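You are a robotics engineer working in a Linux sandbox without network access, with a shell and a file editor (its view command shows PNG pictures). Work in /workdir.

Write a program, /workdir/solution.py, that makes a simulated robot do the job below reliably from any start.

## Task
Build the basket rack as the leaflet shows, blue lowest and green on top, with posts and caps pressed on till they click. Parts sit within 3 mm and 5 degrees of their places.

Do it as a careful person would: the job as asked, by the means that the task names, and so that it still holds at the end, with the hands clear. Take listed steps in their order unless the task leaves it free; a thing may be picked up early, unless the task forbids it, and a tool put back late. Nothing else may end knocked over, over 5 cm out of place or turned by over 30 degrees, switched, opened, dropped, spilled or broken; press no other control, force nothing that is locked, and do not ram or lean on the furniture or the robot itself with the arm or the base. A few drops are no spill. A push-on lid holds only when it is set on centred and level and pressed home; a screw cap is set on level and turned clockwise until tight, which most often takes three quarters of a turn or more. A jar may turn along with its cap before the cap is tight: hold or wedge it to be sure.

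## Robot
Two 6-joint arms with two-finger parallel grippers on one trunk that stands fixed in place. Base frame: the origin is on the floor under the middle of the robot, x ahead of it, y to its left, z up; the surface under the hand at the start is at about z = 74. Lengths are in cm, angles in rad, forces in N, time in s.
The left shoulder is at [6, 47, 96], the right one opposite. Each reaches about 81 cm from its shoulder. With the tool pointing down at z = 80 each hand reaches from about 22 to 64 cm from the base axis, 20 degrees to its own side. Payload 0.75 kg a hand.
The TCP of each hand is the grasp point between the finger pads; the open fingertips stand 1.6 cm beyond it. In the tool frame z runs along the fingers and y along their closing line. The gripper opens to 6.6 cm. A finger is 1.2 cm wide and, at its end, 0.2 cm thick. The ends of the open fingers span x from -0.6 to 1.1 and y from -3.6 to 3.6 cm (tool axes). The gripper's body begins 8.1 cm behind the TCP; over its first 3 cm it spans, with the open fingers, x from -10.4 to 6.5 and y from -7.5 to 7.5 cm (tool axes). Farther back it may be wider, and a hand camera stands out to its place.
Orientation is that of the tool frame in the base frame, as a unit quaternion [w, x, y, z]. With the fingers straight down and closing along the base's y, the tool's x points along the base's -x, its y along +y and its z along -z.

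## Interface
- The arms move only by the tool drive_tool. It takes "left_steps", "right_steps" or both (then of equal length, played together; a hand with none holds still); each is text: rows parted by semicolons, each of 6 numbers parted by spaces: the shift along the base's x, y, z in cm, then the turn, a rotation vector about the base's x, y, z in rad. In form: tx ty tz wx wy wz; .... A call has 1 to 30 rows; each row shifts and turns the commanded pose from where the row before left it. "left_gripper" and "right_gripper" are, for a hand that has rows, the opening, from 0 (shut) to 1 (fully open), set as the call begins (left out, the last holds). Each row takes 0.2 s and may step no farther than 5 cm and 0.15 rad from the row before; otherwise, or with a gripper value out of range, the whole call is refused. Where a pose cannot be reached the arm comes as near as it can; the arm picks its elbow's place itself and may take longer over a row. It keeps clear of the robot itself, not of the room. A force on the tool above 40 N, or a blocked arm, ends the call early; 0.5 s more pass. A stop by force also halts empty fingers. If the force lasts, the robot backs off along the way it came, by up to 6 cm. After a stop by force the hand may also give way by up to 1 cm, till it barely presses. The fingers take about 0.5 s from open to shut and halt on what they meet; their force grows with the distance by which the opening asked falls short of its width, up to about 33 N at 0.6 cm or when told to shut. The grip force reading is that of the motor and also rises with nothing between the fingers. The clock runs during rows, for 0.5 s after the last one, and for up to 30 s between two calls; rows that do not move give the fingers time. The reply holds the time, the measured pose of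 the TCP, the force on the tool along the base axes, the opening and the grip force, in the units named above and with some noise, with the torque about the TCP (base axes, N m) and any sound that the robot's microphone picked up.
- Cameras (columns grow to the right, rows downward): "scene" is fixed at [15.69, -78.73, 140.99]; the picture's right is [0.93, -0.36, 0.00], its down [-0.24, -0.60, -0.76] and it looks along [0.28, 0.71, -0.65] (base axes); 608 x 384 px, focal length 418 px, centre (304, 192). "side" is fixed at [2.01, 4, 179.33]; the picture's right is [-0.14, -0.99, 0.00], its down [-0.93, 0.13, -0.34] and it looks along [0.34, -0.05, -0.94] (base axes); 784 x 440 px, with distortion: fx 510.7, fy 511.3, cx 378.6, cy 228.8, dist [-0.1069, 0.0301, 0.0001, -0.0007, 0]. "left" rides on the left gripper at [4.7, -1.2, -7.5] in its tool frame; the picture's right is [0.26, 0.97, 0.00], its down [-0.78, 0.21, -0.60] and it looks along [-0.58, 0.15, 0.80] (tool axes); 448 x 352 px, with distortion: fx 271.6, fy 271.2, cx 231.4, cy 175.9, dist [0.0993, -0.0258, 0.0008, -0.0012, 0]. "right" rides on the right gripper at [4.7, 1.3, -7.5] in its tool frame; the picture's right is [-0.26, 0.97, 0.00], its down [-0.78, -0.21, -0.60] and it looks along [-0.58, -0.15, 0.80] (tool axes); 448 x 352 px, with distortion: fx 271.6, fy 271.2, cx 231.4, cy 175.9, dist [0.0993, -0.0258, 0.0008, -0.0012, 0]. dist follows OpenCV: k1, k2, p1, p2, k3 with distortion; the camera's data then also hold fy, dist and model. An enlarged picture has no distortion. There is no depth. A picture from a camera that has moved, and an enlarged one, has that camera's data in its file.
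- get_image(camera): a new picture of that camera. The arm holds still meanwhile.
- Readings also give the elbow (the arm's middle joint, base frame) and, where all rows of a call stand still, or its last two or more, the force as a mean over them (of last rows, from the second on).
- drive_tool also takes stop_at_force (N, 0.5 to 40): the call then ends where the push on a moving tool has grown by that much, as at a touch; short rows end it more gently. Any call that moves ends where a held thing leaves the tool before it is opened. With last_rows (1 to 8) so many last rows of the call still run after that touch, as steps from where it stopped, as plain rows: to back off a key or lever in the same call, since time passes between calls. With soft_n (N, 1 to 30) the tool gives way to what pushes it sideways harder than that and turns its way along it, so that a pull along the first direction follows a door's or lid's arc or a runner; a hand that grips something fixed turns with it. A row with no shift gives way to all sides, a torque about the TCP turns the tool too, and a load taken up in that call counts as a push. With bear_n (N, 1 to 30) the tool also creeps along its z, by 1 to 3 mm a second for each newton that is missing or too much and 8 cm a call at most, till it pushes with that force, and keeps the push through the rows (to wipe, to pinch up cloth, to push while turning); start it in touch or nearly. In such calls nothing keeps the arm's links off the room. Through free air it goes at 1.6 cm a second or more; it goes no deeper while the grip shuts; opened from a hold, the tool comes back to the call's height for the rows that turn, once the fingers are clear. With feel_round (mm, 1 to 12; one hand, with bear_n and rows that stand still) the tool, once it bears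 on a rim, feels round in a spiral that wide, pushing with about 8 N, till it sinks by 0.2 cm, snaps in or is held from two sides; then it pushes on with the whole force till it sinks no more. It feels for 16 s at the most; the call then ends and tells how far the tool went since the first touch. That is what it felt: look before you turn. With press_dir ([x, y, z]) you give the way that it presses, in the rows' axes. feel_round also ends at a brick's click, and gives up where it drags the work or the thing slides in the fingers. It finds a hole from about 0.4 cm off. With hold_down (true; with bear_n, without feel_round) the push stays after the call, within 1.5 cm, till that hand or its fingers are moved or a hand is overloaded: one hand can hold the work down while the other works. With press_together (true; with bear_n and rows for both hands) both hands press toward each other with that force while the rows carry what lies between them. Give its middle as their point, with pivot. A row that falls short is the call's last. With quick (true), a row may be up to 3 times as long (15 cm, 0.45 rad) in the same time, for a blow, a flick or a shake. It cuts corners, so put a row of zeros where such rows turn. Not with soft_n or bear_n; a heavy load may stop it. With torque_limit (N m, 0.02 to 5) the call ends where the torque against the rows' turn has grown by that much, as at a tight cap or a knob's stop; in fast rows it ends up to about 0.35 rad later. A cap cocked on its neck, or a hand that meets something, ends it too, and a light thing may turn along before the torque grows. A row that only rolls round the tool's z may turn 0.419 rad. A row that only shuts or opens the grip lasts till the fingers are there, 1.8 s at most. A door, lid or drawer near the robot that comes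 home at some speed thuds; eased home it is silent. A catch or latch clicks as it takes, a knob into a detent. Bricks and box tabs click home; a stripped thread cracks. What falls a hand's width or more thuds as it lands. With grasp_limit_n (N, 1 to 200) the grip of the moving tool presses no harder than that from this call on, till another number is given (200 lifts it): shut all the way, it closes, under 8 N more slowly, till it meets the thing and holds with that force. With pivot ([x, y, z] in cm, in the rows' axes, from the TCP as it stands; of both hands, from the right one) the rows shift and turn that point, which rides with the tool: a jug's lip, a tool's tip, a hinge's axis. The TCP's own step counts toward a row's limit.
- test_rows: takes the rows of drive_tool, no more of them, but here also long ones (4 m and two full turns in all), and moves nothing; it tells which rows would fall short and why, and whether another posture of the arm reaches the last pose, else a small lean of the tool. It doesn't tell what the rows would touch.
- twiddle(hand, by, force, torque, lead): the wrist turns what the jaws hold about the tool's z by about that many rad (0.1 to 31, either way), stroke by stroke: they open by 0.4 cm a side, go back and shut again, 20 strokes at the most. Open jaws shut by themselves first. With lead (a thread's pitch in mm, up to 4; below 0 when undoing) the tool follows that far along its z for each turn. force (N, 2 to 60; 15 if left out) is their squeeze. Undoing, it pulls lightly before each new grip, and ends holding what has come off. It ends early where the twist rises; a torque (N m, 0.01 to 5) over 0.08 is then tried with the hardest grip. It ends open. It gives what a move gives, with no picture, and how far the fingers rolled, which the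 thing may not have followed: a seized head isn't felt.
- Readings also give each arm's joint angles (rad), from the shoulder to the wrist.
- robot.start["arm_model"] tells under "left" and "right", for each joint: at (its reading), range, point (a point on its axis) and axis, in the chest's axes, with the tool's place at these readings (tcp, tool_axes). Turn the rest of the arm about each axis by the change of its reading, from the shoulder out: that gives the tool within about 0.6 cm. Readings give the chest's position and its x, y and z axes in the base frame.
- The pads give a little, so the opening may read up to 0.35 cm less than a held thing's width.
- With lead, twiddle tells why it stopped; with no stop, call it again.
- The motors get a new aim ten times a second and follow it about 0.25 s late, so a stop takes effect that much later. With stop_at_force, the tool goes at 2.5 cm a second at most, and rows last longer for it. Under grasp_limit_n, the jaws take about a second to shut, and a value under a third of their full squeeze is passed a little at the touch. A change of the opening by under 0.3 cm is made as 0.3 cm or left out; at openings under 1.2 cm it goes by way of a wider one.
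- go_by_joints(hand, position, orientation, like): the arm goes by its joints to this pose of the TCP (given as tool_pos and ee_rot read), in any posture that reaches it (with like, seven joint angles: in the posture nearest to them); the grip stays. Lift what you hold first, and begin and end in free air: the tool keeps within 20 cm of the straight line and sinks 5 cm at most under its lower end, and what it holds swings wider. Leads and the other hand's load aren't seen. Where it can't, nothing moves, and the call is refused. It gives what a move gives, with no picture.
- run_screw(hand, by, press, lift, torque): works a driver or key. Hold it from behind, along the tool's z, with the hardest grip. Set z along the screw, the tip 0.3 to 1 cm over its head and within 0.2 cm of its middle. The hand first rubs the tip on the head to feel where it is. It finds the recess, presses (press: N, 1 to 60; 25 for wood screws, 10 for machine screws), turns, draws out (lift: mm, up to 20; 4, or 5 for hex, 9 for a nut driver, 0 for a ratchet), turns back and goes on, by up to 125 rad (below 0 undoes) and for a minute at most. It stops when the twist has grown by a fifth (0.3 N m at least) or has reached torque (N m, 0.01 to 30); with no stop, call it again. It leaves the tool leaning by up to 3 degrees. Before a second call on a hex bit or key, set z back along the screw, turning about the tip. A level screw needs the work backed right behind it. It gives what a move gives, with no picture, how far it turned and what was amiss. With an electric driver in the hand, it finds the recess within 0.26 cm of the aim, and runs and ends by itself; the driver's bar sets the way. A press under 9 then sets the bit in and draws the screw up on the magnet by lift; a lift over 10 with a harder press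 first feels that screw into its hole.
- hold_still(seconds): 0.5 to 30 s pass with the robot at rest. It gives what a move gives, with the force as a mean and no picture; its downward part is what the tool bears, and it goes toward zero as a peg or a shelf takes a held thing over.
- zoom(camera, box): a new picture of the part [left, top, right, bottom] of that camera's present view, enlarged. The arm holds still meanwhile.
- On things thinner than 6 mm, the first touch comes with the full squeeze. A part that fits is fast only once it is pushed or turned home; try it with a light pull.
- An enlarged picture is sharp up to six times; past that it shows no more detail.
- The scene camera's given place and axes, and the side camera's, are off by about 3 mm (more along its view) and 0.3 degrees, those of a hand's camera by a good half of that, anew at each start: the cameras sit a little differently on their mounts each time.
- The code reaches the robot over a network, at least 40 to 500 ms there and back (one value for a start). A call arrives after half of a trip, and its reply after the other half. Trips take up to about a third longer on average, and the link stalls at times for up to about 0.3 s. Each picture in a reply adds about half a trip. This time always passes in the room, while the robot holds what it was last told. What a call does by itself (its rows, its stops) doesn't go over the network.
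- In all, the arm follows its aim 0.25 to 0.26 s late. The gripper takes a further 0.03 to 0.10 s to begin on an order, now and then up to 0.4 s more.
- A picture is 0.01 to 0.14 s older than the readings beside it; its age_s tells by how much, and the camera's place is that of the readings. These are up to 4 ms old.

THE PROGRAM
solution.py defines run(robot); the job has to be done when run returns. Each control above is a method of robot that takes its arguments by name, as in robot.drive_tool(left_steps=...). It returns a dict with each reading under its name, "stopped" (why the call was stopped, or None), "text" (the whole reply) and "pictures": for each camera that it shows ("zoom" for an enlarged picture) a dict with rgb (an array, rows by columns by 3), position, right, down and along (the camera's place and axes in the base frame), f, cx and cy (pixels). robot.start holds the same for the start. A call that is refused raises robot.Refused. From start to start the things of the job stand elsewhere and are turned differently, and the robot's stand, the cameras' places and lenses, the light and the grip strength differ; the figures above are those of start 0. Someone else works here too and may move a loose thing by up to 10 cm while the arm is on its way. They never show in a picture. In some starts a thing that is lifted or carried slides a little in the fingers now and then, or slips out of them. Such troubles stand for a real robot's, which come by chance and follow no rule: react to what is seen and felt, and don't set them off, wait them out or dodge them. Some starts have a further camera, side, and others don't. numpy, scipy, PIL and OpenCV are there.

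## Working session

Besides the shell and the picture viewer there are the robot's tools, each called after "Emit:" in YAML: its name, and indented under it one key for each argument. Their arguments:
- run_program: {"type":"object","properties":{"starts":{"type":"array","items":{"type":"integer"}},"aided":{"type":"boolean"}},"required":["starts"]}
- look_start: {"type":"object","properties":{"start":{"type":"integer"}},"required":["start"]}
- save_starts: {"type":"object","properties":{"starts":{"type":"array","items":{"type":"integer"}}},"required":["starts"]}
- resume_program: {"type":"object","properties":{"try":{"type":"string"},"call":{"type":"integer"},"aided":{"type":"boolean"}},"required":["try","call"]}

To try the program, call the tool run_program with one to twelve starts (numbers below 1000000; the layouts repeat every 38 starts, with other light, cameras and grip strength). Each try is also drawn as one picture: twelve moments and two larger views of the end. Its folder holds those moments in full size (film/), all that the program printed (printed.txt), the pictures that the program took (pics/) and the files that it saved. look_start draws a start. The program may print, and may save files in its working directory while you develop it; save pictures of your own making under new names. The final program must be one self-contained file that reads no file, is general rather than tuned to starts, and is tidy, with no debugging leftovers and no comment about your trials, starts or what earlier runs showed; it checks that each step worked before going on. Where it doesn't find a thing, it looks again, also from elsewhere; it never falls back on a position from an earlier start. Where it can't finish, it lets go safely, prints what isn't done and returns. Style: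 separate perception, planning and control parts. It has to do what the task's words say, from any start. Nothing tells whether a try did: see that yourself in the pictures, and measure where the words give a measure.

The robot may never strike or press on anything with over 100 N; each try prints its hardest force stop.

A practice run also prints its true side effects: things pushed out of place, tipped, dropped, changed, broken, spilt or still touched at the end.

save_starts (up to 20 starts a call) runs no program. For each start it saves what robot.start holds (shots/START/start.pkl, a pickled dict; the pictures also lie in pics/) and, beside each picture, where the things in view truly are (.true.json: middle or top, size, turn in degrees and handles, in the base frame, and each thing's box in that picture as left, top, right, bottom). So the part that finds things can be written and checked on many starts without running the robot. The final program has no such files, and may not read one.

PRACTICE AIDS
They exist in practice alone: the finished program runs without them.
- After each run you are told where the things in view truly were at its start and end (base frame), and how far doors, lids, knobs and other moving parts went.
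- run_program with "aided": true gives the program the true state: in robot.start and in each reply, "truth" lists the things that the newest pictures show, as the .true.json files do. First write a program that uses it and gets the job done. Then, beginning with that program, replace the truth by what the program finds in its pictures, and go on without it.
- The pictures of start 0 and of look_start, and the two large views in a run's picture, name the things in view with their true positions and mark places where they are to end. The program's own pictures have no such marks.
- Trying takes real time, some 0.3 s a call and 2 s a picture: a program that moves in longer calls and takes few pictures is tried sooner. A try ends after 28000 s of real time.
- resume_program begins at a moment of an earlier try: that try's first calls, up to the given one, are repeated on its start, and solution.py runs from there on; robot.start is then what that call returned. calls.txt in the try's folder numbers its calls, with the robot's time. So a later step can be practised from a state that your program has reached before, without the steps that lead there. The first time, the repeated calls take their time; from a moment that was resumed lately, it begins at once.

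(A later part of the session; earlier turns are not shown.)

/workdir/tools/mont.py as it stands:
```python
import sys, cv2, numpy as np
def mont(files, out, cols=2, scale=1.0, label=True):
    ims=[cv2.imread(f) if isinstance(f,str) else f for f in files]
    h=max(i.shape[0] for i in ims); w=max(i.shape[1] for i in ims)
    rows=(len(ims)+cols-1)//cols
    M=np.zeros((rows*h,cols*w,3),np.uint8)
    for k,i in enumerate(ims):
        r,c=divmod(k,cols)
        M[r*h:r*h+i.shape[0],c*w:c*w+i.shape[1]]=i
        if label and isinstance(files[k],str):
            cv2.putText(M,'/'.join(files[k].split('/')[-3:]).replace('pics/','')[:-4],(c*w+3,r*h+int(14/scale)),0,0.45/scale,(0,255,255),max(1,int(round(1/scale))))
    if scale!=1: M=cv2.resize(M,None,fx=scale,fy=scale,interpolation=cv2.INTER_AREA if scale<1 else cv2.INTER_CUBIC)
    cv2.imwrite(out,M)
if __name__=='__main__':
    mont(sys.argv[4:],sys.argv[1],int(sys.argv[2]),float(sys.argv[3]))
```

Emit:
run_program:
  starts: [114,129]
  aided: true

```text
start 114: the program ran to its end; ended at 1245 s after 975 calls; force stops 0; side effects: none; picture: runs/022_start114/film.png
truly, at the start (base frame, cm): rack basket middle [51.9, -7.0, 76.8], turned -87.0 degrees; rack basket middle [53.3, 21.3, 76.8], turned -87.0 degrees; rack basket middle [53.6, -30.4, 76.8], turned -180.0 degrees; basket divider middle [33.0, 8.3, 76.0], turned -176.0 degrees; hook-on cup middle [32.4, 22.0, 76.5], turned 4.0 degrees; hook-on cup middle [25.9, -25.5, 76.5], turned 12.0 degrees; rack post middle [37.3, 1.2, 75.0], turned -141.0 degrees; rack post middle [46.4, 38.3, 75.0], turned 58.0 degrees; rack post middle [28.6, -13.1, 75.0], turned 75.0 degrees; rack post middle [25.7, 32.7, 75.0], turned 153.0 degrees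; rack post middle [31.5, -43.3, 75.0], turned -22.0 degrees; rack post middle [42.3, -42.6, 75.0], turned 163.0 degrees; rack post middle [36.7, -23.4, 75.0], turned -70.0 degrees; rack post middle [30.2, -34.5, 75.0], turned -123.0 degrees; corner cap middle [38.8, 19.8, 75.2], turned 121.0 degrees; corner cap middle [37.2, -10.3, 75.2], turned 150.0 degrees
truly, at the end (base frame, cm): rack basket middle [36.4, 3.1, 76.9], turned -90.0 degrees; rack basket middle [36.5, 3.0, 88.4], turned -90.0 degrees; rack basket middle [36.5, 3.1, 99.9], turned -90.0 degrees; basket divider middle [36.6, 3.1, 99.4], turned -180.0 degrees; hook-on cup middle [36.6, 14.5, 99.3], turned -180.0 degrees; hook-on cup middle [36.5, -8.4, 99.3], turned 0.0 degrees; rack post middle [42.8, 12.4, 94.1], turned 50.0 degrees; rack post middle [42.8, 12.5, 82.6], turned 43.0 degrees; rack post middle [42.8, -6.3, 82.6], turned -71.0 degrees; rack post middle [30.0, 12.4, 94.1], turned 75.0 degrees; rack post middle [30.1, -6.4, 94.1], turned -30.0 degrees; rack post middle [30.0, -6.3, 82.6], turned -62.0 degrees; rack post middle [30.0, 12.5, 82.6], turned -60.0 degrees; rack post middle [42.9, -6.4, 94.1], turned -60.0 degrees; corner cap middle [30.1, 12.5, 102.7], turned -50.0 degrees; corner cap middle [30.1, -6.3, 102.7], turned -177.0 degrees
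The rack is built.

start 129: the program ran to its end; ended at 1579 s after 1043 calls; force stops 0; side effects: none; picture: runs/022_start129/film.png
truly, at the start (base frame, cm): rack basket middle [51.2, -5.5, 76.8], turned -89.0 degrees; rack basket middle [54.1, 22.8, 76.8], turned 92.0 degrees; rack basket middle [61.0, -42.7, 76.8], turned 63.0 degrees; basket divider middle [34.3, -8.9, 76.0], turned 7.0 degrees; hook-on cup middle [32.1, 33.7, 76.5], turned -86.0 degrees; hook-on cup middle [40.7, -37.0, 76.5], turned 135.0 degrees; rack post middle [49.0, 37.3, 75.0], turned 165.0 degrees; rack post middle [35.5, -1.2, 75.0], turned -179.0 degrees; rack post middle [39.8, 24.2, 75.0], turned -154.0 degrees; rack post middle [31.6, 19.3, 75.0], turned -107.0 degrees; rack post middle [39.6, -16.0, 75.0], turned 104.0 degrees; rack post middle [35.3, -51.4, 75.0], turned 36.0 degrees; rack post middle [42.6, -49.2, 75.0], turned -88.0 degrees; rack post middle [59.7, -20.5, 75.0], turned 162.0 degrees; corner cap middle [46.6, -20.9, 75.2], turned -175.0 degrees; corner cap middle [27.3, 1.8, 75.2], turned -110.0 degrees
truly, at the end (base frame, cm): rack basket middle [37.8, 0.5, 76.9], turned -87.0 degrees; rack basket middle [37.8, 0.4, 88.4], turned 93.0 degrees; rack basket middle [37.8, 0.3, 99.9], turned 93.0 degrees; basket divider middle [37.9, 0.3, 99.4], turned -177.0 degrees; hook-on cup middle [37.1, 11.8, 99.3], turned -177.0 degrees; hook-on cup middle [38.4, -11.1, 99.3], turned 3.0 degrees; rack post middle [43.6, 10.2, 94.1], turned 63.0 degrees; rack post middle [44.7, -8.6, 94.1], turned -61.0 degrees; rack post middle [43.6, 10.2, 82.6], turned 94.0 degrees; rack post middle [30.9, 9.5, 82.6], turned 63.0 degrees; rack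 post middle [30.9, 9.4, 94.1], turned -136.0 degrees; rack post middle [31.9, -9.3, 94.1], turned -57.0 degrees; rack post middle [31.9, -9.3, 82.6], turned -72.0 degrees; rack post middle [44.7, -8.6, 82.6], turned 152.0 degrees; corner cap middle [31.9, -9.4, 102.7], turned -147.0 degrees; corner cap middle [30.9, 9.4, 102.7], turned -153.0 degrees
Setback: the cup doesn't sit in its seat
The rack is built.
```

View /workdir/runs/022_start129/film.png

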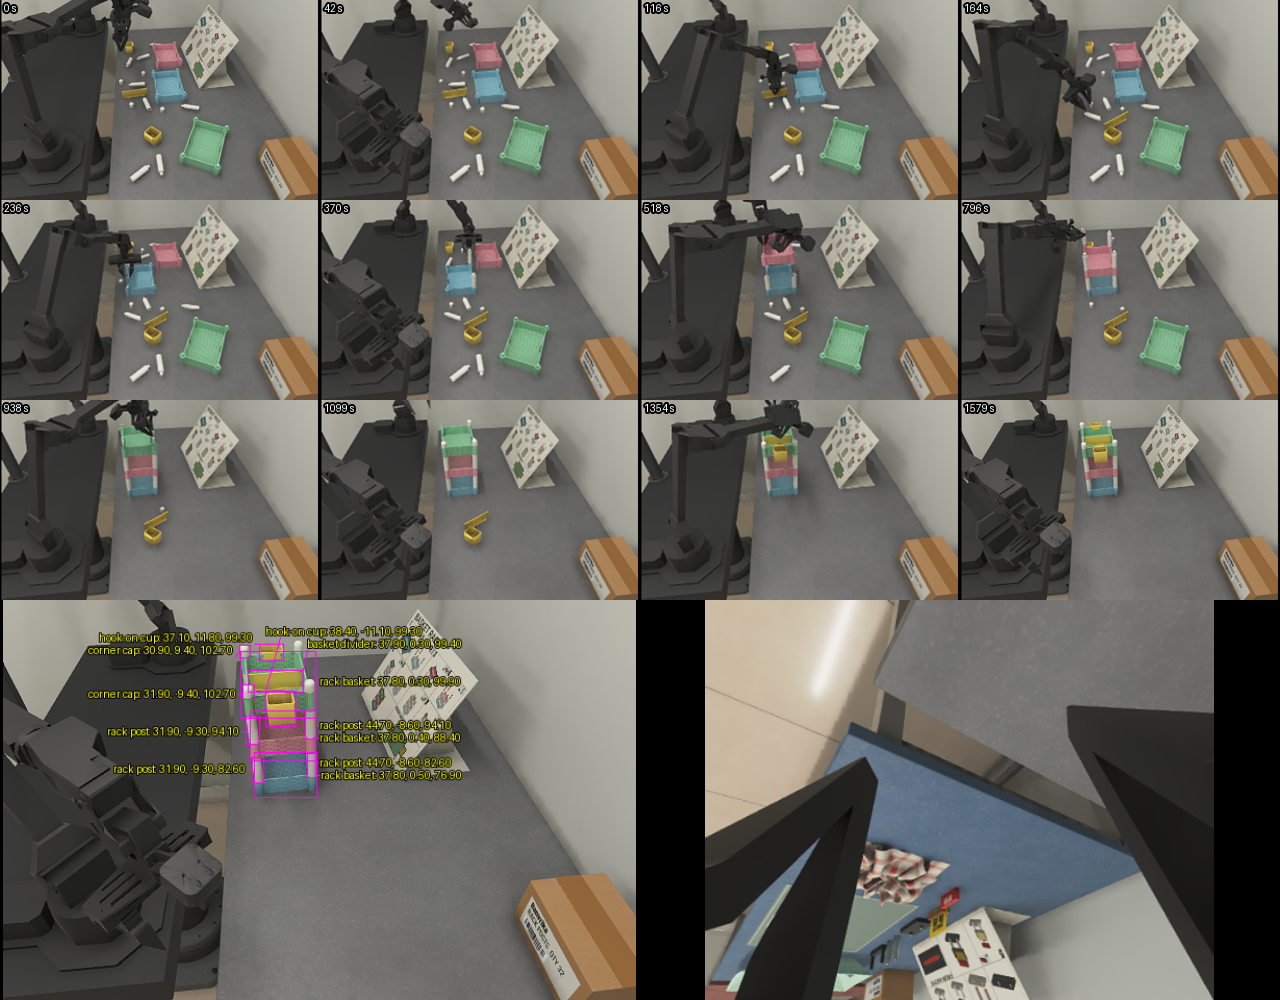

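```bash
cd /workdir; cmp solution.py tmp/solution_v9.py && echo same; ls runs/022_start129; grep -n "hold_still" runs/022_start129/calls.txt | cut -c1-120; ls runs/022_start129/pics | grep png | tail -60 | tr '\n' ' '
```

```text
same
calls.txt
film
film.png
pics
printed.txt
solution.py
945:945 1448.0 s hold_still
946:946 1449.9 s hold_still
1038:1038 1566.6 s hold_still
1039:1039 1568.5 s hold_still
880_zoom.png 881_zoom.png 887_zoom.png 888_zoom.png 889_zoom.png 890_zoom.png 898_zoom.png 899_zoom.png 900_zoom.png 901_zoom.png 906_zoom.png 907_zoom.png 908_zoom.png 909_zoom.png 912_zoom.png 913_zoom.png 914_zoom.png 915_zoom.png 916_zoom.png 917_zoom.png 926_zoom.png 927_zoom.png 928_zoom.png 929_zoom.png 931_zoom.png 932_zoom.png 933_zoom.png 934_zoom.png 936_zoom.png 937_zoom.png 938_zoom.png 939_zoom.png 942_zoom.png 943_zoom.png 944_zoom.png 945_zoom.png 948_zoom.png 949_zoom.png 950_zoom.png 951_zoom.png 956_zoom.png 957_zoom.png 958_zoom.png 959_zoom.png 964_zoom.png 965_zoom.png 966_zoom.png 967_zoom.png 977_zoom.png 978_zoom.png 979_zoom.png 980_zoom.png 990_zoom.png 991_zoom.png 992_zoom.png 993_zoom.png 995_zoom.png 996_zoom.png 997_zoom.png 998_zoom.png 
```

Emit:
run_program:
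  starts: [20,21,22,23,24,25,26,27,28,29]

```text
start 20: the program ran to its end; ended at 1319 s after 966 calls; force stops 0; side effects: none; picture: runs/023_start20/film.png
truly, at the start (base frame, cm): rack basket middle [50.8, 4.7, 76.8], turned 99.0 degrees; rack basket middle [52.1, 33.3, 76.8], turned -173.0 degrees; rack basket middle [58.4, -21.7, 76.8], turned 124.0 degrees; basket divider middle [22.3, 13.4, 76.0], turned -96.0 degrees; hook-on cup middle [28.7, 31.4, 76.5], turned -137.0 degrees; hook-on cup middle [26.3, -34.8, 76.5], turned 157.0 degrees; rack post middle [31.2, 15.9, 75.0], turned -59.0 degrees; rack post middle [34.4, 40.5, 75.0], turned 151.0 degrees; rack post middle [56.3, 21.1, 75.0], turned -169.0 degrees; rack post middle [46.5, 19.6, 75.0], turned -146.0 degrees; rack post middle [33.5, -24.0, 75.0], turned -117.0 degrees; rack post middle [37.5, -35.0, 75.0], turned 43.0 degrees; rack post middle [40.1, -26.4, 75.0], turned 18.0 degrees; rack post middle [30.1, -19.3, 75.0], turned 91.0 degrees; corner cap middle [39.2, -16.1, 75.2], turned -148.0 degrees; corner cap middle [30.0, 22.5, 75.2], turned 179.0 degrees
truly, at the end (base frame, cm): rack basket middle [36.0, 0.0, 76.9], turned 90.0 degrees; rack basket middle [36.0, 0.1, 88.4], turned 90.0 degrees; rack basket middle [36.0, 0.1, 99.9], turned 90.0 degrees; basket divider middle [35.9, 0.1, 99.4], turned 0.0 degrees; hook-on cup middle [35.9, 11.5, 99.3], turned -180.0 degrees; hook-on cup middle [36.0, -11.4, 99.3], turned 0.0 degrees; rack post middle [29.5, 9.4, 82.6], turned 71.0 degrees; rack post middle [29.5, 9.4, 94.1], turned 61.0 degrees; rack post middle [42.3, 9.5, 82.6], turned 50.0 degrees; rack post middle [42.3, 9.5, 94.1],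 turned 60.0 degrees; rack post middle [29.6, -9.4, 94.1], turned -60.0 degrees; rack post middle [42.4, -9.3, 82.6], turned 151.0 degrees; rack post middle [29.6, -9.4, 82.6], turned -61.0 degrees; rack post middle [42.4, -9.3, 94.1], turned -61.0 degrees; corner cap middle [29.6, -9.4, 102.7], turned 45.0 degrees; corner cap middle [29.5, 9.4, 102.7], turned -175.0 degrees
Setback: the cap hasn't clicked home
The rack is built.

start 21: the program ran to its end; ended at 952 s after 842 calls; force stops 0; side effects: none; picture: runs/023_start21/film.png
truly, at the start (base frame, cm): rack basket middle [48.1, 11.0, 76.8], turned -91.0 degrees; rack basket middle [53.1, 38.3, 76.8], turned 104.0 degrees; rack basket middle [62.6, -20.6, 76.8], turned -99.0 degrees; basket divider middle [35.6, -13.4, 76.0], turned 5.0 degrees; hook-on cup middle [36.0, 54.6, 76.5], turned 69.0 degrees; hook-on cup middle [24.9, -28.7, 76.5], turned 63.0 degrees; rack post middle [25.2, 21.0, 75.0], turned -164.0 degrees; rack post middle [32.5, 32.1, 75.0], turned -147.0 degrees; rack post middle [37.2, 42.1, 75.0], turned -122.0 degrees; rack post middle [25.1, 11.5, 75.0], turned 66.0 degrees; rack post middle [39.0, -23.2, 75.0], turned 45.0 degrees; rack post middle [37.4, -36.3, 75.0], turned 74.0 degrees; rack post middle [46.5, -34.9, 75.0], turned 59.0 degrees; rack post middle [33.3, -0.2, 75.0], turned -52.0 degrees; corner cap middle [37.1, 13.9, 75.2], turned 100.0 degrees; corner cap middle [62.6, 11.2, 75.2], turned -67.0 degrees
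truly, at the end (base frame, cm): rack basket middle [35.9, -0.2, 76.9], turned -89.0 degrees; rack basket middle [35.9, -0.2, 88.4], turned 91.0 degrees; rack basket middle [35.9, -0.3, 99.9], turned -89.0 degrees; basket divider middle [35.8, -0.3, 99.4], turned -179.0 degrees; hook-on cup middle [35.7, 11.2, 99.3], turned -179.0 degrees; hook-on cup middle [36.1, -11.7, 99.3], turned 1.0 degrees; rack post middle [29.4, 9.1, 94.1], turned 60.0 degrees; rack post middle [29.4, 9.2, 82.6], turned 61.0 degrees; rack post middle [42.2, 9.3, 82.6], turned 91.0 degrees; rack post middle [42.2, 9.3, 94.1], turned -150.0 degrees; rack post middle [29.6, -9.6, 82.6], turned -30.0 degrees; rack post middle [42.4, -9.5, 94.1], turned -60.0 degrees; rack post middle [29.6, -9.7, 94.1], turned -61.0 degrees; rack post middle [42.4, -9.5, 82.6], turned 164.0 degrees; corner cap middle [29.4, 9.0, 102.7], turned 73.0 degrees; corner cap middle [29.6, -9.8, 102.7], turned -32.0 degrees
The rack is built.

start 22: the program ran to its end; ended at 1284 s after 1130 calls; force stops 0; side effects: none; picture: runs/023_start22/film.png
truly, at the start (base frame, cm): rack basket middle [61.5, -19.6, 76.8], turned -12.0 degrees; rack basket middle [53.8, 25.2, 76.8], turned -83.0 degrees; rack basket middle [56.8, -46.6, 76.8], turned -87.0 degrees; basket divider middle [32.9, -2.8, 76.0], turned -118.0 degrees; hook-on cup middle [41.9, -5.9, 76.5], turned 13.0 degrees; hook-on cup middle [42.7, -42.0, 76.5], turned -53.0 degrees; rack post middle [45.7, 3.5, 75.0], turned 53.0 degrees; rack post middle [57.2, 1.7, 75.0], turned 73.0 degrees; rack post middle [38.2, 36.3, 75.0], turned -177.0 degrees; rack post middle [32.2, 27.9, 75.0], turned -162.0 degrees; rack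 post middle [26.5, -37.1, 75.0], turned 172.0 degrees; rack post middle [42.8, -17.9, 75.0], turned -53.0 degrees; rack post middle [34.4, -30.7, 75.0], turned 22.0 degrees; rack post middle [32.7, -52.6, 75.0], turned -71.0 degrees; corner cap middle [26.0, 3.1, 75.2], turned -72.0 degrees; corner cap middle [40.0, 12.4, 75.2], turned -81.0 degrees
truly, at the end (base frame, cm): rack basket middle [37.4, -2.2, 76.8], turned 91.0 degrees; rack basket middle [37.5, -2.3, 88.4], turned -89.0 degrees; rack basket middle [37.5, -2.2, 99.9], turned -89.0 degrees; basket divider middle [37.5, -2.2, 99.4], turned 2.0 degrees; hook-on cup middle [37.1, 9.2, 99.3], turned -179.0 degrees; hook-on cup middle [37.8, -13.7, 99.3], turned 1.0 degrees; rack post middle [43.6, 7.3, 82.6], turned 73.0 degrees; rack post middle [30.9, 7.0, 94.1], turned 27.0 degrees; rack post middle [43.7, 7.3, 94.1], turned 63.0 degrees; rack post middle [30.8, 7.0, 82.6], turned 31.0 degrees; rack post middle [31.3, -11.8, 94.1], turned -59.0 degrees; rack post middle [44.0, -11.5, 82.6], turned -59.0 degrees; rack post middle [44.1, -11.5, 94.1], turned 153.0 degrees; rack post middle [31.2, -11.8, 82.6], turned -59.0 degrees; corner cap middle [44.1, -11.5, 102.7], turned -150.0 degrees; corner cap middle [43.7, 7.3, 102.7], turned 155.0 degrees
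Setback: the cup isn't where it was
Setback: the post isn't where it was
Setback: the divider doesn't sit in its seat
The rack is built.

start 23: the program ran to its end; ended at 1025 s after 884 calls; force stops 0; side effects: none; picture: runs/023_start23/film.png
truly, at the start (base frame, cm): rack basket middle [53.2, -5.1, 76.8], turned 104.0 degrees; rack basket middle [58.7, 24.0, 76.8], turned -102.0 degrees; rack basket middle [63.1, -30.1, 76.8], turned -2.0 degrees; basket divider middle [28.8, -3.8, 76.0], turned -110.0 degrees; hook-on cup middle [42.5, 34.3, 76.5], turned 91.0 degrees; hook-on cup middle [42.3, -23.4, 76.5], turned -83.0 degrees; rack post middle [56.2, 41.2, 75.0], turned 155.0 degrees; rack post middle [41.4, 19.8, 75.0], turned -69.0 degrees; rack post middle [32.6, 14.8, 75.0], turned -9.0 degrees; rack post middle [44.1, 45.7, 75.0], turned 159.0 degrees; rack post middle [52.1, -44.7, 75.0], turned -81.0 degrees; rack post middle [35.1, -35.0, 75.0], turned 44.0 degrees; rack post middle [29.9, -32.7, 75.0], turned 140.0 degrees; rack post middle [40.4, -44.9, 75.0], turned -31.0 degrees; corner cap middle [35.3, -4.7, 75.2], turned 157.0 degrees; corner cap middle [35.2, -12.3, 75.2], turned -7.0 degrees
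truly, at the end (base frame, cm): rack basket middle [35.6, 0.0, 76.9], turned 90.0 degrees; rack basket middle [35.6, 0.0, 88.4], turned -90.0 degrees; rack basket middle [35.6, 0.1, 99.9], turned 90.0 degrees; basket divider middle [35.6, 0.1, 99.4], turned 0.0 degrees; hook-on cup middle [35.6, 11.5, 99.3], turned 180.0 degrees; hook-on cup middle [35.7, -11.4, 99.3], turned 0.0 degrees; rack post middle [29.2, 9.5, 82.6], turned 57.0 degrees; rack post middle [29.2, 9.5, 94.1], turned 60.0 degrees; rack post middle [42.0, 9.4, 82.6], turned 85.0 degrees; rack post middle [42.0, 9.4, 94.1], turned 60.0 degrees; rack post middle [42.0, -9.4, 94.1], turned -60.0 degrees; rack post middle [29.1, -9.3, 82.6], turned -101.0 degrees; rack post middle [29.2, -9.3, 94.1], turned -48.0 degrees; rack post middle [41.9, -9.4, 82.6], turned 149.0 degrees; corner cap middle [29.3, 9.5, 102.7], turned -38.0 degrees; corner cap middle [29.2, -9.3, 102.7], turned 37.0 degrees
The rack is built.

start 24: the program ran to its end; ended at 1122 s after 970 calls; force stops 0; side effects: none; picture: runs/023_start24/film.png
truly, at the start (base frame, cm): rack basket middle [52.0, -2.0, 76.8], turned -90.0 degrees; rack basket middle [57.5, 23.5, 76.8], turned -76.0 degrees; rack basket middle [63.8, -30.6, 76.8], turned -164.0 degrees; basket divider middle [31.8, 1.3, 76.0], turned -94.0 degrees; hook-on cup middle [41.7, 34.0, 76.5], turned -12.0 degrees; hook-on cup middle [30.8, -16.2, 76.5], turned 163.0 degrees; rack post middle [41.9, 14.1, 75.0], turned 75.0 degrees; rack post middle [63.2, 4.6, 75.0], turned 134.0 degrees; rack post middle [30.0, 25.3, 75.0], turned -69.0 degrees; rack post middle [33.9, 17.1, 75.0], turned -12.0 degrees; rack post middle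 [32.5, -28.4, 75.0], turned -40.0 degrees; rack post middle [63.7, -5.3, 75.0], turned -61.0 degrees; rack post middle [42.8, -45.6, 75.0], turned -118.0 degrees; rack post middle [42.2, -30.6, 75.0], turned 81.0 degrees; corner cap middle [39.5, 23.9, 75.2], turned -84.0 degrees; corner cap middle [44.8, 25.9, 75.2], turned -162.0 degrees
truly, at the end (base frame, cm): rack basket middle [37.1, -1.8, 76.9], turned -101.0 degrees; rack basket middle [37.1, -1.8, 88.4], turned -101.0 degrees; rack basket middle [37.1, -1.7, 99.9], turned -101.0 degrees; basket divider middle [37.2, -1.8, 99.4], turned 169.0 degrees; hook-on cup middle [39.3, 9.5, 99.3], turned 169.0 degrees; hook-on cup middle [34.9, -12.9, 99.3], turned -11.0 degrees; rack post middle [45.2, 6.1, 82.6], turned 95.0 degrees; rack post middle [45.2, 6.2, 94.1], turned 79.0 degrees; rack post middle [32.7, 8.7, 94.1], turned -147.0 degrees; rack post middle [32.6, 8.6, 82.6], turned 19.0 degrees; rack post middle [41.6, -12.2, 94.1], turned -56.0 degrees; rack post middle [29.0, -9.8, 94.1], turned -104.0 degrees; rack post middle [41.6, -12.3, 82.6], turned -73.0 degrees; rack post middle [29.0, -9.8, 82.6], turned -42.0 degrees; corner cap middle [45.2, 6.3, 102.7], turned 70.0 degrees; corner cap middle [32.7, 8.7, 102.7], turned 149.0 degrees
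Setback: the cap hasn't clicked home
Setback: the cap isn't where it was
The rack is built.

start 25: the program ran to its end; ended at 780 s after 609 calls; force stops 0; side effects: none; picture: runs/023_start25/film.png
truly, at the start (base frame, cm): rack basket middle [63.2, 11.1, 76.8], turned -87.0 degrees; rack basket middle [63.2, 37.9, 76.8], turned -90.0 degrees; rack basket middle [72.7, -15.2, 76.8], turned 122.0 degrees; basket divider middle [36.2, 7.6, 76.0], turned -100.0 degrees; hook-on cup middle [45.0, 31.5, 76.5], turned 54.0 degrees; hook-on cup middle [36.8, -12.2, 76.5], turned -55.0 degrees; rack post middle [42.1, 49.9, 75.0], turned -142.0 degrees; rack post middle [37.1, 21.4, 75.0], turned 2.0 degrees; rack post middle [34.3, 43.6, 75.0], turned 109.0 degrees; rack post middle [37.0, 30.9, 75.0], turned 66.0 degrees; rack post middle [48.0, 8.4, 75.0], turned -10.0 degrees; rack post middle [54.0, -29.6, 75.0], turned -127.0 degrees; rack post middle [35.8, -20.3, 75.0], turned 160.0 degrees; rack post middle [44.2, -30.2, 75.0], turned 140.0 degrees; corner cap middle [34.8, -2.7, 75.2], turned 39.0 degrees; corner cap middle [45.9, 2.1, 75.2], turned 136.0 degrees
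truly, at the end (base frame, cm): rack basket middle [40.4, 2.7, 76.9], turned -89.0 degrees; rack basket middle [40.4, 2.7, 88.4], turned -89.0 degrees; rack basket middle [72.7, -15.2, 76.8], turned 122.0 degrees; basket divider middle [47.7, 43.9, 76.0], turned 30.0 degrees; hook-on cup middle [45.0, 31.5, 76.5], turned 54.0 degrees; hook-on cup middle [36.8, -12.2, 76.5], turned -55.0 degrees; rack post middle [46.6, 12.2, 94.1], turned 67.0 degrees; rack post middle [34.1, -6.9, 94.1], turned 165.0 degrees; rack post middle [33.8, 12.0, 82.6], turned 77.0 degrees; rack post middle [33.8, 11.9, 94.1], turned 61.0 degrees; rack post middle [46.6, 12.2, 82.6], turned 89.0 degrees; rack post middle [46.9, -6.6, 94.1], turned -75.0 degrees; rack post middle [34.1, -6.8, 82.6], turned -76.0 degrees; rack post middle [46.9, -6.6, 82.6], turned -81.0 degrees; corner cap middle [44.7, -21.9, 75.2], turned 12.0 degrees; corner cap middle [50.7, 26.0, 75.2], turned -150.0 degrees
Setback: no grasp on the basket is in reach
Setback: no grasp on the basket is in reach
Setback: no grasp on the basket is in reach
Setback: no grasp on the basket is in reach
Setback: no grasp on the basket is in reach
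Setback: no grasp on the basket is in reach
Given up: too many setbacks. Not mounted: 1 x green basket, 4 x white cap, 1 x yellow divider, 2 x yellow cup.

start 26: the program ran to its end; ended at 1319 s after 974 calls; force stops 0; side effects: none; picture: runs/023_start26/film.png
truly, at the start (base frame, cm): rack basket middle [52.0, -2.0, 76.8], turned -90.0 degrees; rack basket middle [53.8, 26.6, 76.8], turned 86.0 degrees; rack basket middle [63.5, -32.9, 76.8], turned -171.0 degrees; basket divider middle [29.4, -4.9, 76.0], turned -93.0 degrees; hook-on cup middle [31.5, 27.6, 76.5], turned 147.0 degrees; hook-on cup middle [33.1, -23.2, 76.5], turned -176.0 degrees; rack post middle [65.0, -4.3, 75.0], turned 27.0 degrees; rack post middle [39.6, 31.2, 75.0], turned -95.0 degrees; rack post middle [38.4, 16.2, 75.0], turned -163.0 degrees; rack post middle [30.1, 14.2, 75.0], turned 77.0 degrees; rack post middle [47.9, -18.8, 75.0], turned 140.0 degrees; rack post middle [61.4, -18.3, 75.0], turned 117.0 degrees; rack post middle [43.4, -28.8, 75.0], turned -6.0 degrees; rack post middle [46.7, -45.8, 75.0], turned -50.0 degrees; corner cap middle [36.0, 5.6, 75.2], turned 177.0 degrees; corner cap middle [38.3, -0.6, 75.2], turned 102.0 degrees
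truly, at the end (base frame, cm): rack basket middle [40.8, 0.9, 76.9], turned -89.0 degrees; rack basket middle [40.7, 0.8, 88.4], turned 91.0 degrees; rack basket middle [40.7, 0.9, 99.9], turned -89.0 degrees; basket divider middle [40.6, 0.9, 99.4], turned 1.0 degrees; hook-on cup middle [40.5, 12.3, 99.3], turned -179.0 degrees; hook-on cup middle [40.9, -10.6, 99.3], turned 1.0 degrees; rack post middle [47.2, -8.5, 94.1], turned -130.0 degrees; rack post middle [34.3, 10.2, 82.6], turned 60.0 degrees; rack post middle [47.0, 10.3, 94.1], turned 66.0 degrees; rack post middle [47.1, 10.3, 82.6], turned 76.0 degrees; rack post middle [47.3, -8.5, 82.6], turned -91.0 degrees; rack post middle [34.2, 10.1, 94.1], turned -138.0 degrees; rack post middle [34.4, -8.7, 94.1], turned -60.0 degrees; rack post middle [34.5, -8.6, 82.6], turned -31.0 degrees; corner cap middle [34.4, -8.6, 102.7], turned 179.0 degrees; corner cap middle [47.2, -8.5, 102.7], turned 151.0 degrees
Setback: the post isn't where it was
The rack is built.

start 27: the program ran to its end; ended at 1000 s after 941 calls; force stops 0; side effects: none; picture: runs/023_start27/film.png
truly, at the start (base frame, cm): rack basket middle [51.1, -4.9, 76.8], turned -95.0 degrees; rack basket middle [53.7, 20.3, 76.8], turned -85.0 degrees; rack basket middle [53.0, -44.6, 76.8], turned 72.0 degrees; basket divider middle [27.8, 5.4, 76.0], turned 167.0 degrees; hook-on cup middle [38.9, 22.7, 76.5], turned 74.0 degrees; hook-on cup middle [32.0, -39.0, 76.5], turned 76.0 degrees; rack post middle [38.5, -8.3, 75.0], turned 113.0 degrees; rack post middle [29.1, 20.5, 75.0], turned -22.0 degrees; rack post middle [29.2, 34.3, 75.0], turned 50.0 degrees; rack post middle [44.6, 39.4, 75.0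], turned -57.0 degrees; rack post middle [27.7, -7.5, 75.0], turned -172.0 degrees; rack post middle [33.1, -24.9, 75.0], turned 136.0 degrees; rack post middle [47.2, -25.4, 75.0], turned -52.0 degrees; rack post middle [26.2, -28.2, 75.0], turned 110.0 degrees; corner cap middle [39.5, 1.3, 75.2], turned 19.0 degrees; corner cap middle [52.6, -20.3, 75.2], turned 39.0 degrees
truly, at the end (base frame, cm): rack basket middle [36.0, -0.5, 76.9], turned -88.0 degrees; rack basket middle [36.0, -0.5, 88.4], turned -88.0 degrees; rack basket middle [36.0, -0.6, 99.9], turned 92.0 degrees; basket divider middle [36.1, -0.6, 99.4], turned 2.0 degrees; hook-on cup middle [35.7, 10.8, 99.3], turned -178.0 degrees; hook-on cup middle [36.4, -12.1, 99.3], turned 2.0 degrees; rack post middle [42.7, -9.7, 82.6], turned -70.0 degrees; rack post middle [29.4, 8.7, 94.1], turned 62.0 degrees; rack post middle [42.2, 9.1, 82.6], turned -149.0 degrees; rack post middle [42.2, 9.0, 94.1], turned 62.0 degrees; rack post middle [29.4, 8.7, 82.6], turned 101.0 degrees; rack post middle [29.9, -10.1, 82.6], turned -58.0 degrees; rack post middle [42.7, -9.7, 94.1], turned -59.0 degrees; rack post middle [29.9, -10.1, 94.1], turned -47.0 degrees; corner cap middle [42.7, -9.8, 102.7], turned 29.0 degrees; corner cap middle [42.2, 9.0, 102.7], turned 1.0 degrees
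The rack is built.

start 28: the program ran to its end; ended at 1046 s after 903 calls; force stops 0; side effects: none; picture: runs/023_start28/film.png
truly, at the start (base frame, cm): rack basket middle [54.3, 6.1, 76.8], turned 76.0 degrees; rack basket middle [55.3, 33.6, 76.8], turned -88.0 degrees; rack basket middle [60.3, -35.7, 76.8], turned 58.0 degrees; basket divider middle [40.7, -24.8, 76.0], turned -177.0 degrees; hook-on cup middle [38.3, 11.9, 76.5], turned 40.0 degrees; hook-on cup middle [42.9, -39.6, 76.5], turned 107.0 degrees; rack post middle [37.1, -9.7, 75.0], turned 155.0 degrees; rack post middle [25.3, 9.4, 75.0], turned -82.0 degrees; rack post middle [42.4, 34.9, 75.0], turned -59.0 degrees; rack post middle [27.0, 41.9, 75.0], turned 85.0 degrees; rack post middle [29.3, -31.0, 75.0], turned -34.0 degrees; rack post middle [56.6, -19.6, 75.0], turned -37.0 degrees; rack post middle [34.6, -18.0, 75.0], turned -57.0 degrees; rack post middle [37.6, -49.4, 75.0], turned -78.0 degrees; corner cap middle [36.9, -1.8, 75.2], turned 71.0 degrees; corner cap middle [24.3, 30.7, 75.2], turned 156.0 degrees
truly, at the end (base frame, cm): rack basket middle [39.1, 1.5, 76.8], turned 90.0 degrees; rack basket middle [39.1, 1.5, 88.4], turned -90.0 degrees; rack basket middle [39.2, 1.4, 99.9], turned 90.0 degrees; basket divider middle [39.2, 1.5, 99.4], turned 0.0 degrees; hook-on cup middle [39.3, 12.9, 99.3], turned 180.0 degrees; hook-on cup middle [39.2, -10.0, 99.3], turned 0.0 degrees; rack post middle [45.5, -8.0, 94.1], turned -65.0 degrees; rack post middle [45.6, 10.8, 94.1], turned -96.0 degrees; rack post middle [32.8, 10.9, 94.1], turned 60.0 degrees; rack post middle [32.7, 10.9, 82.6], turned 29.0 degrees; rack post middle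 [32.6, -7.9, 82.6], turned -62.0 degrees; rack post middle [32.7, -7.9, 94.1], turned -61.0 degrees; rack post middle [45.5, 10.8, 82.6], turned -104.0 degrees; rack post middle [45.4, -8.0, 82.6], turned -60.0 degrees; corner cap middle [45.5, -8.0, 102.7], turned -165.0 degrees; corner cap middle [32.8, 10.9, 102.7], turned -14.0 degrees
The rack is built.

start 29: the program ran to its end; ended at 1104 s after 772 calls; force stops 0; side effects: none; picture: runs/023_start29/film.png
truly, at the start (base frame, cm): rack basket middle [55.7, 5.8, 76.8], turned 81.0 degrees; rack basket middle [48.5, 28.2, 76.8], turned 172.0 degrees; rack basket middle [62.0, -26.5, 76.8], turned -17.0 degrees; basket divider middle [29.1, -3.6, 76.0], turned 16.0 degrees; hook-on cup middle [43.2, 45.7, 76.5], turned -149.0 degrees; hook-on cup middle [42.0, -10.4, 76.5], turned 91.0 degrees; rack post middle [29.9, 46.7, 75.0], turned -172.0 degrees; rack post middle [27.4, 12.9, 75.0], turned 21.0 degrees; rack post middle [28.4, 4.8, 75.0], turned -62.0 degrees; rack post middle [33.5, 31.7, 75.0], turned -80.0 degrees; rack post middle [34.1, -15.2, 75.0], turned 56.0 degrees; rack post middle [38.5, 9.5, 75.0], turned -106.0 degrees; rack post middle [48.7, -48.1, 75.0], turned -84.0 degrees; rack post middle [35.5, -42.3, 75.0], turned -56.0 degrees; corner cap middle [57.8, -12.5, 75.2], turned 32.0 degrees; corner cap middle [26.3, 25.8, 75.2], turned -9.0 degrees
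truly, at the end (base frame, cm): rack basket middle [40.4, 0.0, 76.9], turned 79.0 degrees; rack basket middle [40.5, 0.0, 88.4], turned 79.0 degrees; rack basket middle [40.5, 0.0, 99.9], turned 79.0 degrees; basket divider middle [40.2, -24.9, 76.0], turned 30.0 degrees; hook-on cup middle [43.2, 45.7, 76.5], turned -149.0 degrees; hook-on cup middle [43.4, -32.4, 76.5], turned 30.0 degrees; rack post middle [35.9, 10.4, 94.1], turned 56.0 degrees; rack post middle [48.5, 8.0, 82.6], turned 170.0 degrees; rack post middle [45.0, -10.5, 94.1], turned 143.0 degrees; rack post middle [48.5, 8.0, 94.1], turned 80.0 degrees; rack post middle [32.4, -8.1, 94.1], turned -61.0 degrees; rack post middle [35.9, 10.4, 82.6], turned -119.0 degrees; rack post middle [45.0, -10.4, 82.6], turned 152.0 degrees; rack post middle [32.4, -8.1, 82.6], turned -41.0 degrees; corner cap middle [45.0, -10.4, 102.7], turned -29.0 degrees; corner cap middle [48.5, 8.1, 102.7], turned 139.0 degrees
Setback: the left arm was stopped: stopped in row 6 (left hand): the held thing left the tool; the commanded pose is now the measured one
Setback: no grasp on the cap is in reach
Setback: no grasp on the cap is in reach
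Setback: no grasp on the cap is in reach
Setback: no grasp on the cap is in reach
Setback: no grasp on the cap is in reach
Setback: no grasp on the cap is in reach
Given up: too many setbacks. Not mounted: 1 x white cap, 1 x yellow divider, 2 x yellow cup.
```

```bash
cd /workdir; cat runs/023_start29/printed.txt; grep -n "hold_still" runs/023_start29/calls.txt | head -4; ls runs/023_start29/film; cat tools/lay.py; cat tools/lib.py; cat tools/replay.py; sed -n 1,5p runs/023_start29/calls.txt | cut -c1-200
```

```text
Setback: the left arm was stopped: stopped in row 6 (left hand): the held thing left the tool; the commanded pose is now the measured one
Setback: no grasp on the cap is in reach
Setback: no grasp on the cap is in reach
Setback: no grasp on the cap is in reach
Setback: no grasp on the cap is in reach
Setback: no grasp on the cap is in reach
Setback: no grasp on the cap is in reach
Given up: too many setbacks. Not mounted: 1 x white cap, 1 x yellow divider, 2 x yellow cup.
353:353 505.7 s hold_still
354:354 507.4 s hold_still
697:697 981.3 s hold_still
698:698 983.1 s hold_still
00_0s.png
01_37s.png
02_86s.png
03_134s.png
04_186s.png
05_265s.png
06_372s.png
07_517s.png
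08_718s.png
09_839s.png
10_981s.png
11_1104s.png
import pickle, json, glob, numpy as np
def truth(s):
    T={}
    for f in glob.glob(f'shots/{s}/pics/*.true.json'):
        for t in json.load(open(f))['things']:
            T[(t['name'],tuple(t['centre']))]=t
    return list(T.values())
if __name__=='__main__':
  for s in range(20):
    d=pickle.load(open(f'shots/{s}/start.pkl','rb'))
    T=truth(s)
    from collections import Counter
    print(s, list(Counter(t['name'] for t in T).values()), 'L',d['left_tool_pos'],'R',d['right_tool_pos'], d['chest position'], d['arm_model']['left']['point'][1])
    print('   ', [(t['centre'],t['yaw'],t['size']) for t in T if t['name']=='rack basket'])
    print('   ', {k:(list(np.round(v['position']).astype(int).tolist()),v['f'],v['rgb'].shape[:2]) for k,v in d['pictures'].items()})
  print({(t['name'],tuple(t['size']),t['tilt']) for s in range(20) for t in truth(s)})
import sys, glob, pickle, time
sys.path[:0]=['/workdir/tools']
for _f in sorted(glob.glob('/workdir/src/*.py')): exec(compile(open(_f).read(),_f,'exec'))
from mont import mont
np.set_printoptions(precision=3, suppress=True, linewidth=170)
def true_bodies(T):
    B=[]; cols=['blue','pink','green']
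    for t in T:
        kind=t['name'].split()[-1]
        col=cols.pop(0) if kind=='basket' else 'white' if kind in('post','cap') else 'yellow'
        P=turn_z(np.radians(t['yaw']))
        c=np.array(t['centre'],float)
        if kind=='post': c[2]=75.05; P=frame(c)@P@turn_y(np.pi/2)@frame((0,0,-4.1))
        else: c[2]=74; P=frame(c)@P
        B.append(Body(kind,col,P))
    return B
def draw(view,sightings,scale=2):
    im=cv2.resize(view.rgb[...,::-1],None,fx=scale,fy=scale,interpolation=cv2.INTER_CUBIC)
    for s in sightings:
        if s.view is not view: continue
        px,_=view.project(apply(s.body.pose,s.points)); ok=s.found&(np.abs(s.errors())<1.5)
        for p,o,l in zip((px+0.5)*scale-0.5,ok,s.outline):
            cv2.circle(im,tuple(int(v) for v in np.clip(p*16,-1e6,1e6)),14,((0,255,0) if l else (255,0,0)) if o else ((0,0,255) if l else (255,0,255)),-1,cv2.LINE_AA,4)
    return im
def undist(p):
    p=dict(p)
    if 'dist' in p:
        K=np.array([[p['f'],0,p['cx']-.5],[0,p['fy'],p['cy']-.5],[0,0,1]]); K2=K.copy(); K2[1,1]=K[0,0]
        p['rgb']=cv2.undistort(p['rgb'],K,np.array(p['dist'],float),None,K2)
    return p
# views of a recorded run: b,views=replay_views(run,calls,state_index)
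exec(open('/workdir/tools/dry.py').read().split("if __name__")[0])
import json
def replay_views(run,calls):
    d=pickle.load(open(f'/workdir/runs/{run}/state.pkl','rb')); st=[s for n,s in d['states'].items() if n<=calls[0]][-1]; cur=[None]
    class R:
        start=d['start']
        def zoom(s,**k): return {'pictures':{'zoom':cur[0]}}
    arms={h:Arm(R(),h) for h in SIDES}; eyes=Eyes(R(),arms); eyes.casts=st['casts']
    for h,a in arms.items(): a.model.errors.value=st['arms'][h]['e']; a.read_q=PARKED.copy()
    for k,p in eyes.fixed.items(): p.unknowns[0].value=st['fixed'][k]
    views=[]
    F=sorted(glob.glob(f'/workdir/runs/{run}/pics/*zoom.json'),key=lambda x:int(os.path.basename(x).split('_')[0])); Z=[int(l.split()[0]) for l in open(f'/workdir/runs/{run}/calls.txt') if 'zoom' in l]
    for c in calls:
        for x,z in zip(F,Z):
            if z!=c: continue
            p=json.load(open(x)); p['rgb']=cv2.imread(x[:-4]+'png')[...,::-1].copy(); cur[0]=p
            name=next((k for k in eyes.fixed if norm(np.subtract(eyes.lenses[k]['position'],p['position']))<1),None)
            if not name:
                Q={h:a.model.joints(camera_pose(p)@inverse(a.model.mount)) for h,a in arms.items()}
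                line=[l for l in open(f'/workdir/runs/{run}/calls.txt') if l.split()[0].strip(':.')==str(c)][0]
                name='left' if 'left' in line else 'right' if 'right' in line else min((h for h in Q if Q[h] is not None),key=lambda h:norm(arms[h].model.shoulder-p['position']))
                arms[name].read_q=Q[name]
            views.append(eyes.look(name,np.array([[40,0,74.]])).frozen())
    return st,views
def crop(v,S,c,cm=4,size=300):
    px,dep=v.project(c); r=int(cm*v.focal/dep*3); im=draw(v,S,3); x,y=(px*3).astype(int)+1500
    return cv2.resize(cv2.copyMakeBorder(im,1500,1500,1500,1500,0)[y-r:y+r,x-r:x+r],(size,size),interpolation=cv2.INTER_AREA)
1 0.9 s go_by_joints
2 4.9 s drive_tool
3 5.9 s go_by_joints
4 9.3 s drive_tool
5 9.5 s zoom
```

View /workdir/runs/023_start29/film.png

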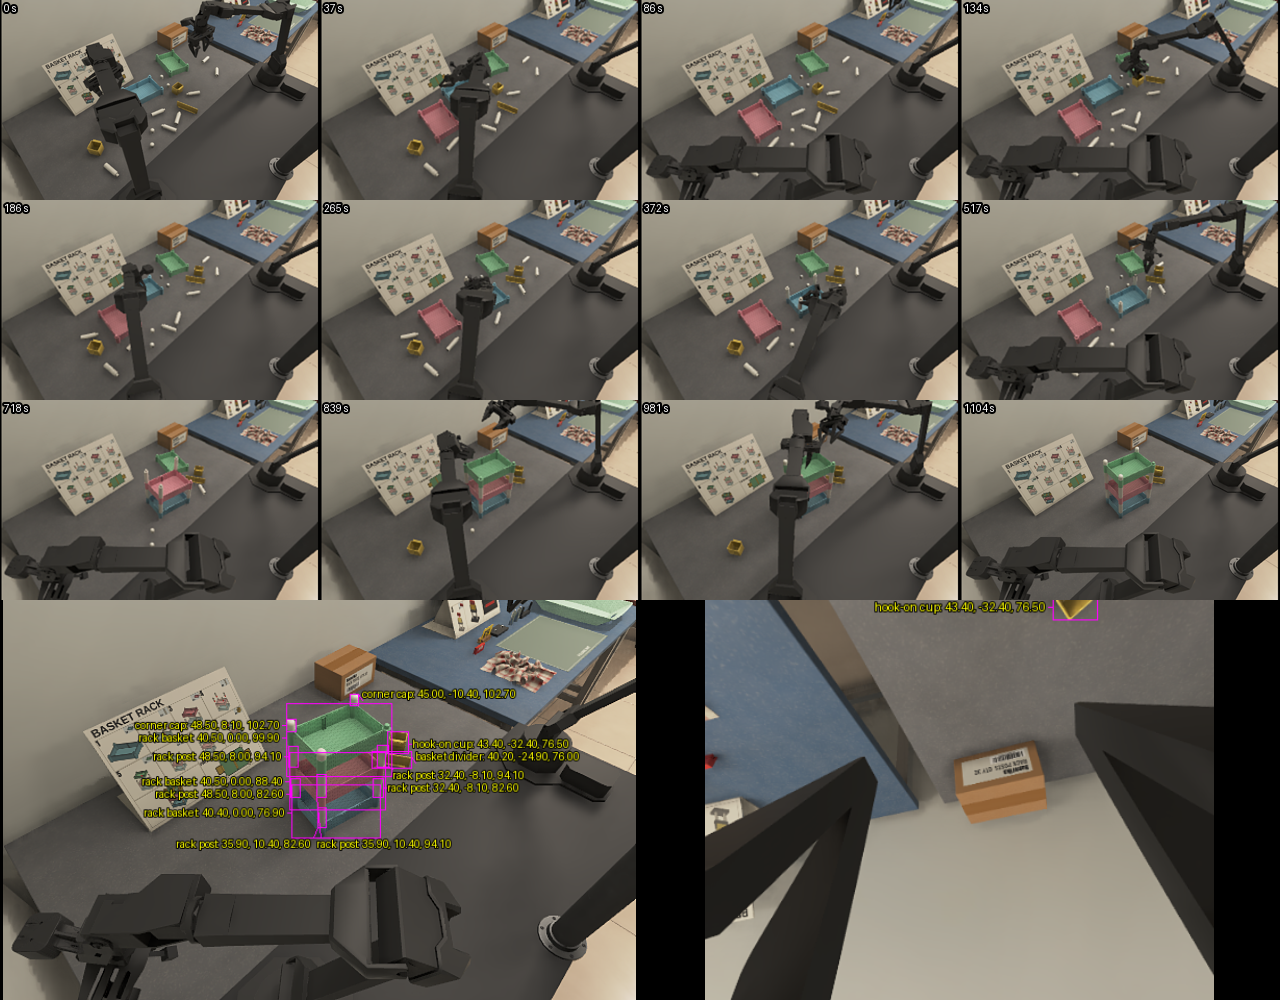

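View /workdir/runs/023_start25/film.png

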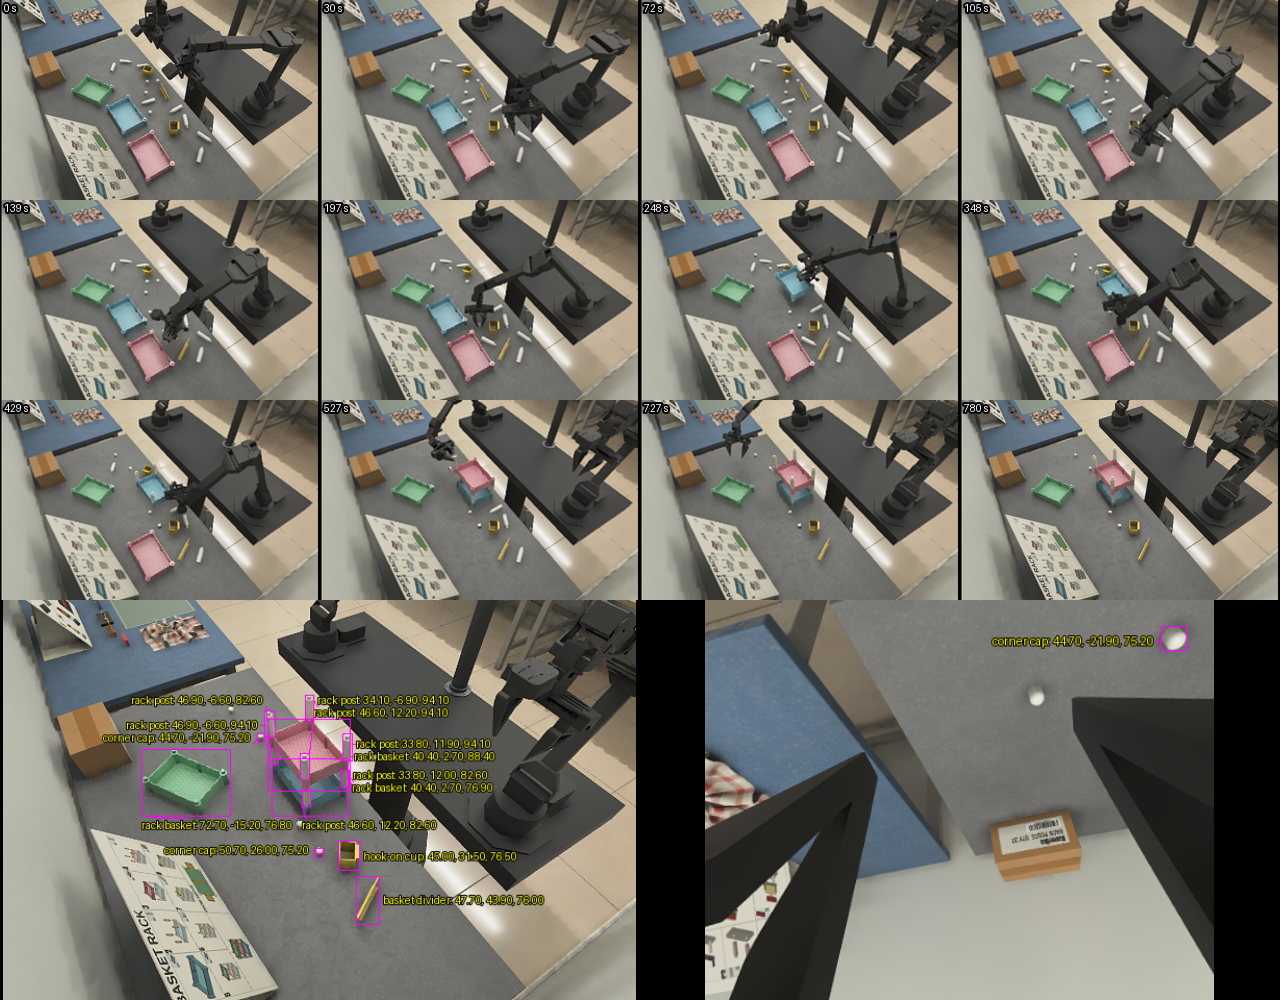

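Emit:
save_starts:
  starts: [20,21,22,23,24,25,26,27,28,29]

```text
shots/20: start.pkl, pics/000_scene.true.json, pics/000_right.true.json, pics/000_left.true.json, pics/000_side.true.json
shots/21: start.pkl, pics/000_scene.true.json, pics/000_right.true.json, pics/000_left.true.json, pics/000_side.true.json
shots/22: start.pkl, pics/000_scene.true.json, pics/000_right.true.json, pics/000_left.true.json, pics/000_side.true.json
shots/23: start.pkl, pics/000_scene.true.json, pics/000_right.true.json, pics/000_left.true.json, pics/000_side.true.json
shots/24: start.pkl, pics/000_scene.true.json, pics/000_right.true.json, pics/000_left.true.json, pics/000_side.true.json
shots/25: start.pkl, pics/000_scene.true.json, pics/000_right.true.json, pics/000_left.true.json, pics/000_side.true.json
shots/26: start.pkl, pics/000_scene.true.json, pics/000_right.true.json, pics/000_left.true.json, pics/000_side.true.json
shots/27: start.pkl, pics/000_scene.true.json, pics/000_right.true.json, pics/000_left.true.json, pics/000_side.true.json
shots/28: start.pkl, pics/000_scene.true.json, pics/000_right.true.json, pics/000_left.true.json, pics/000_side.true.json
shots/29: start.pkl, pics/000_scene.true.json, pics/000_right.true.json, pics/000_left.true.json, pics/000_side.true.json
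```

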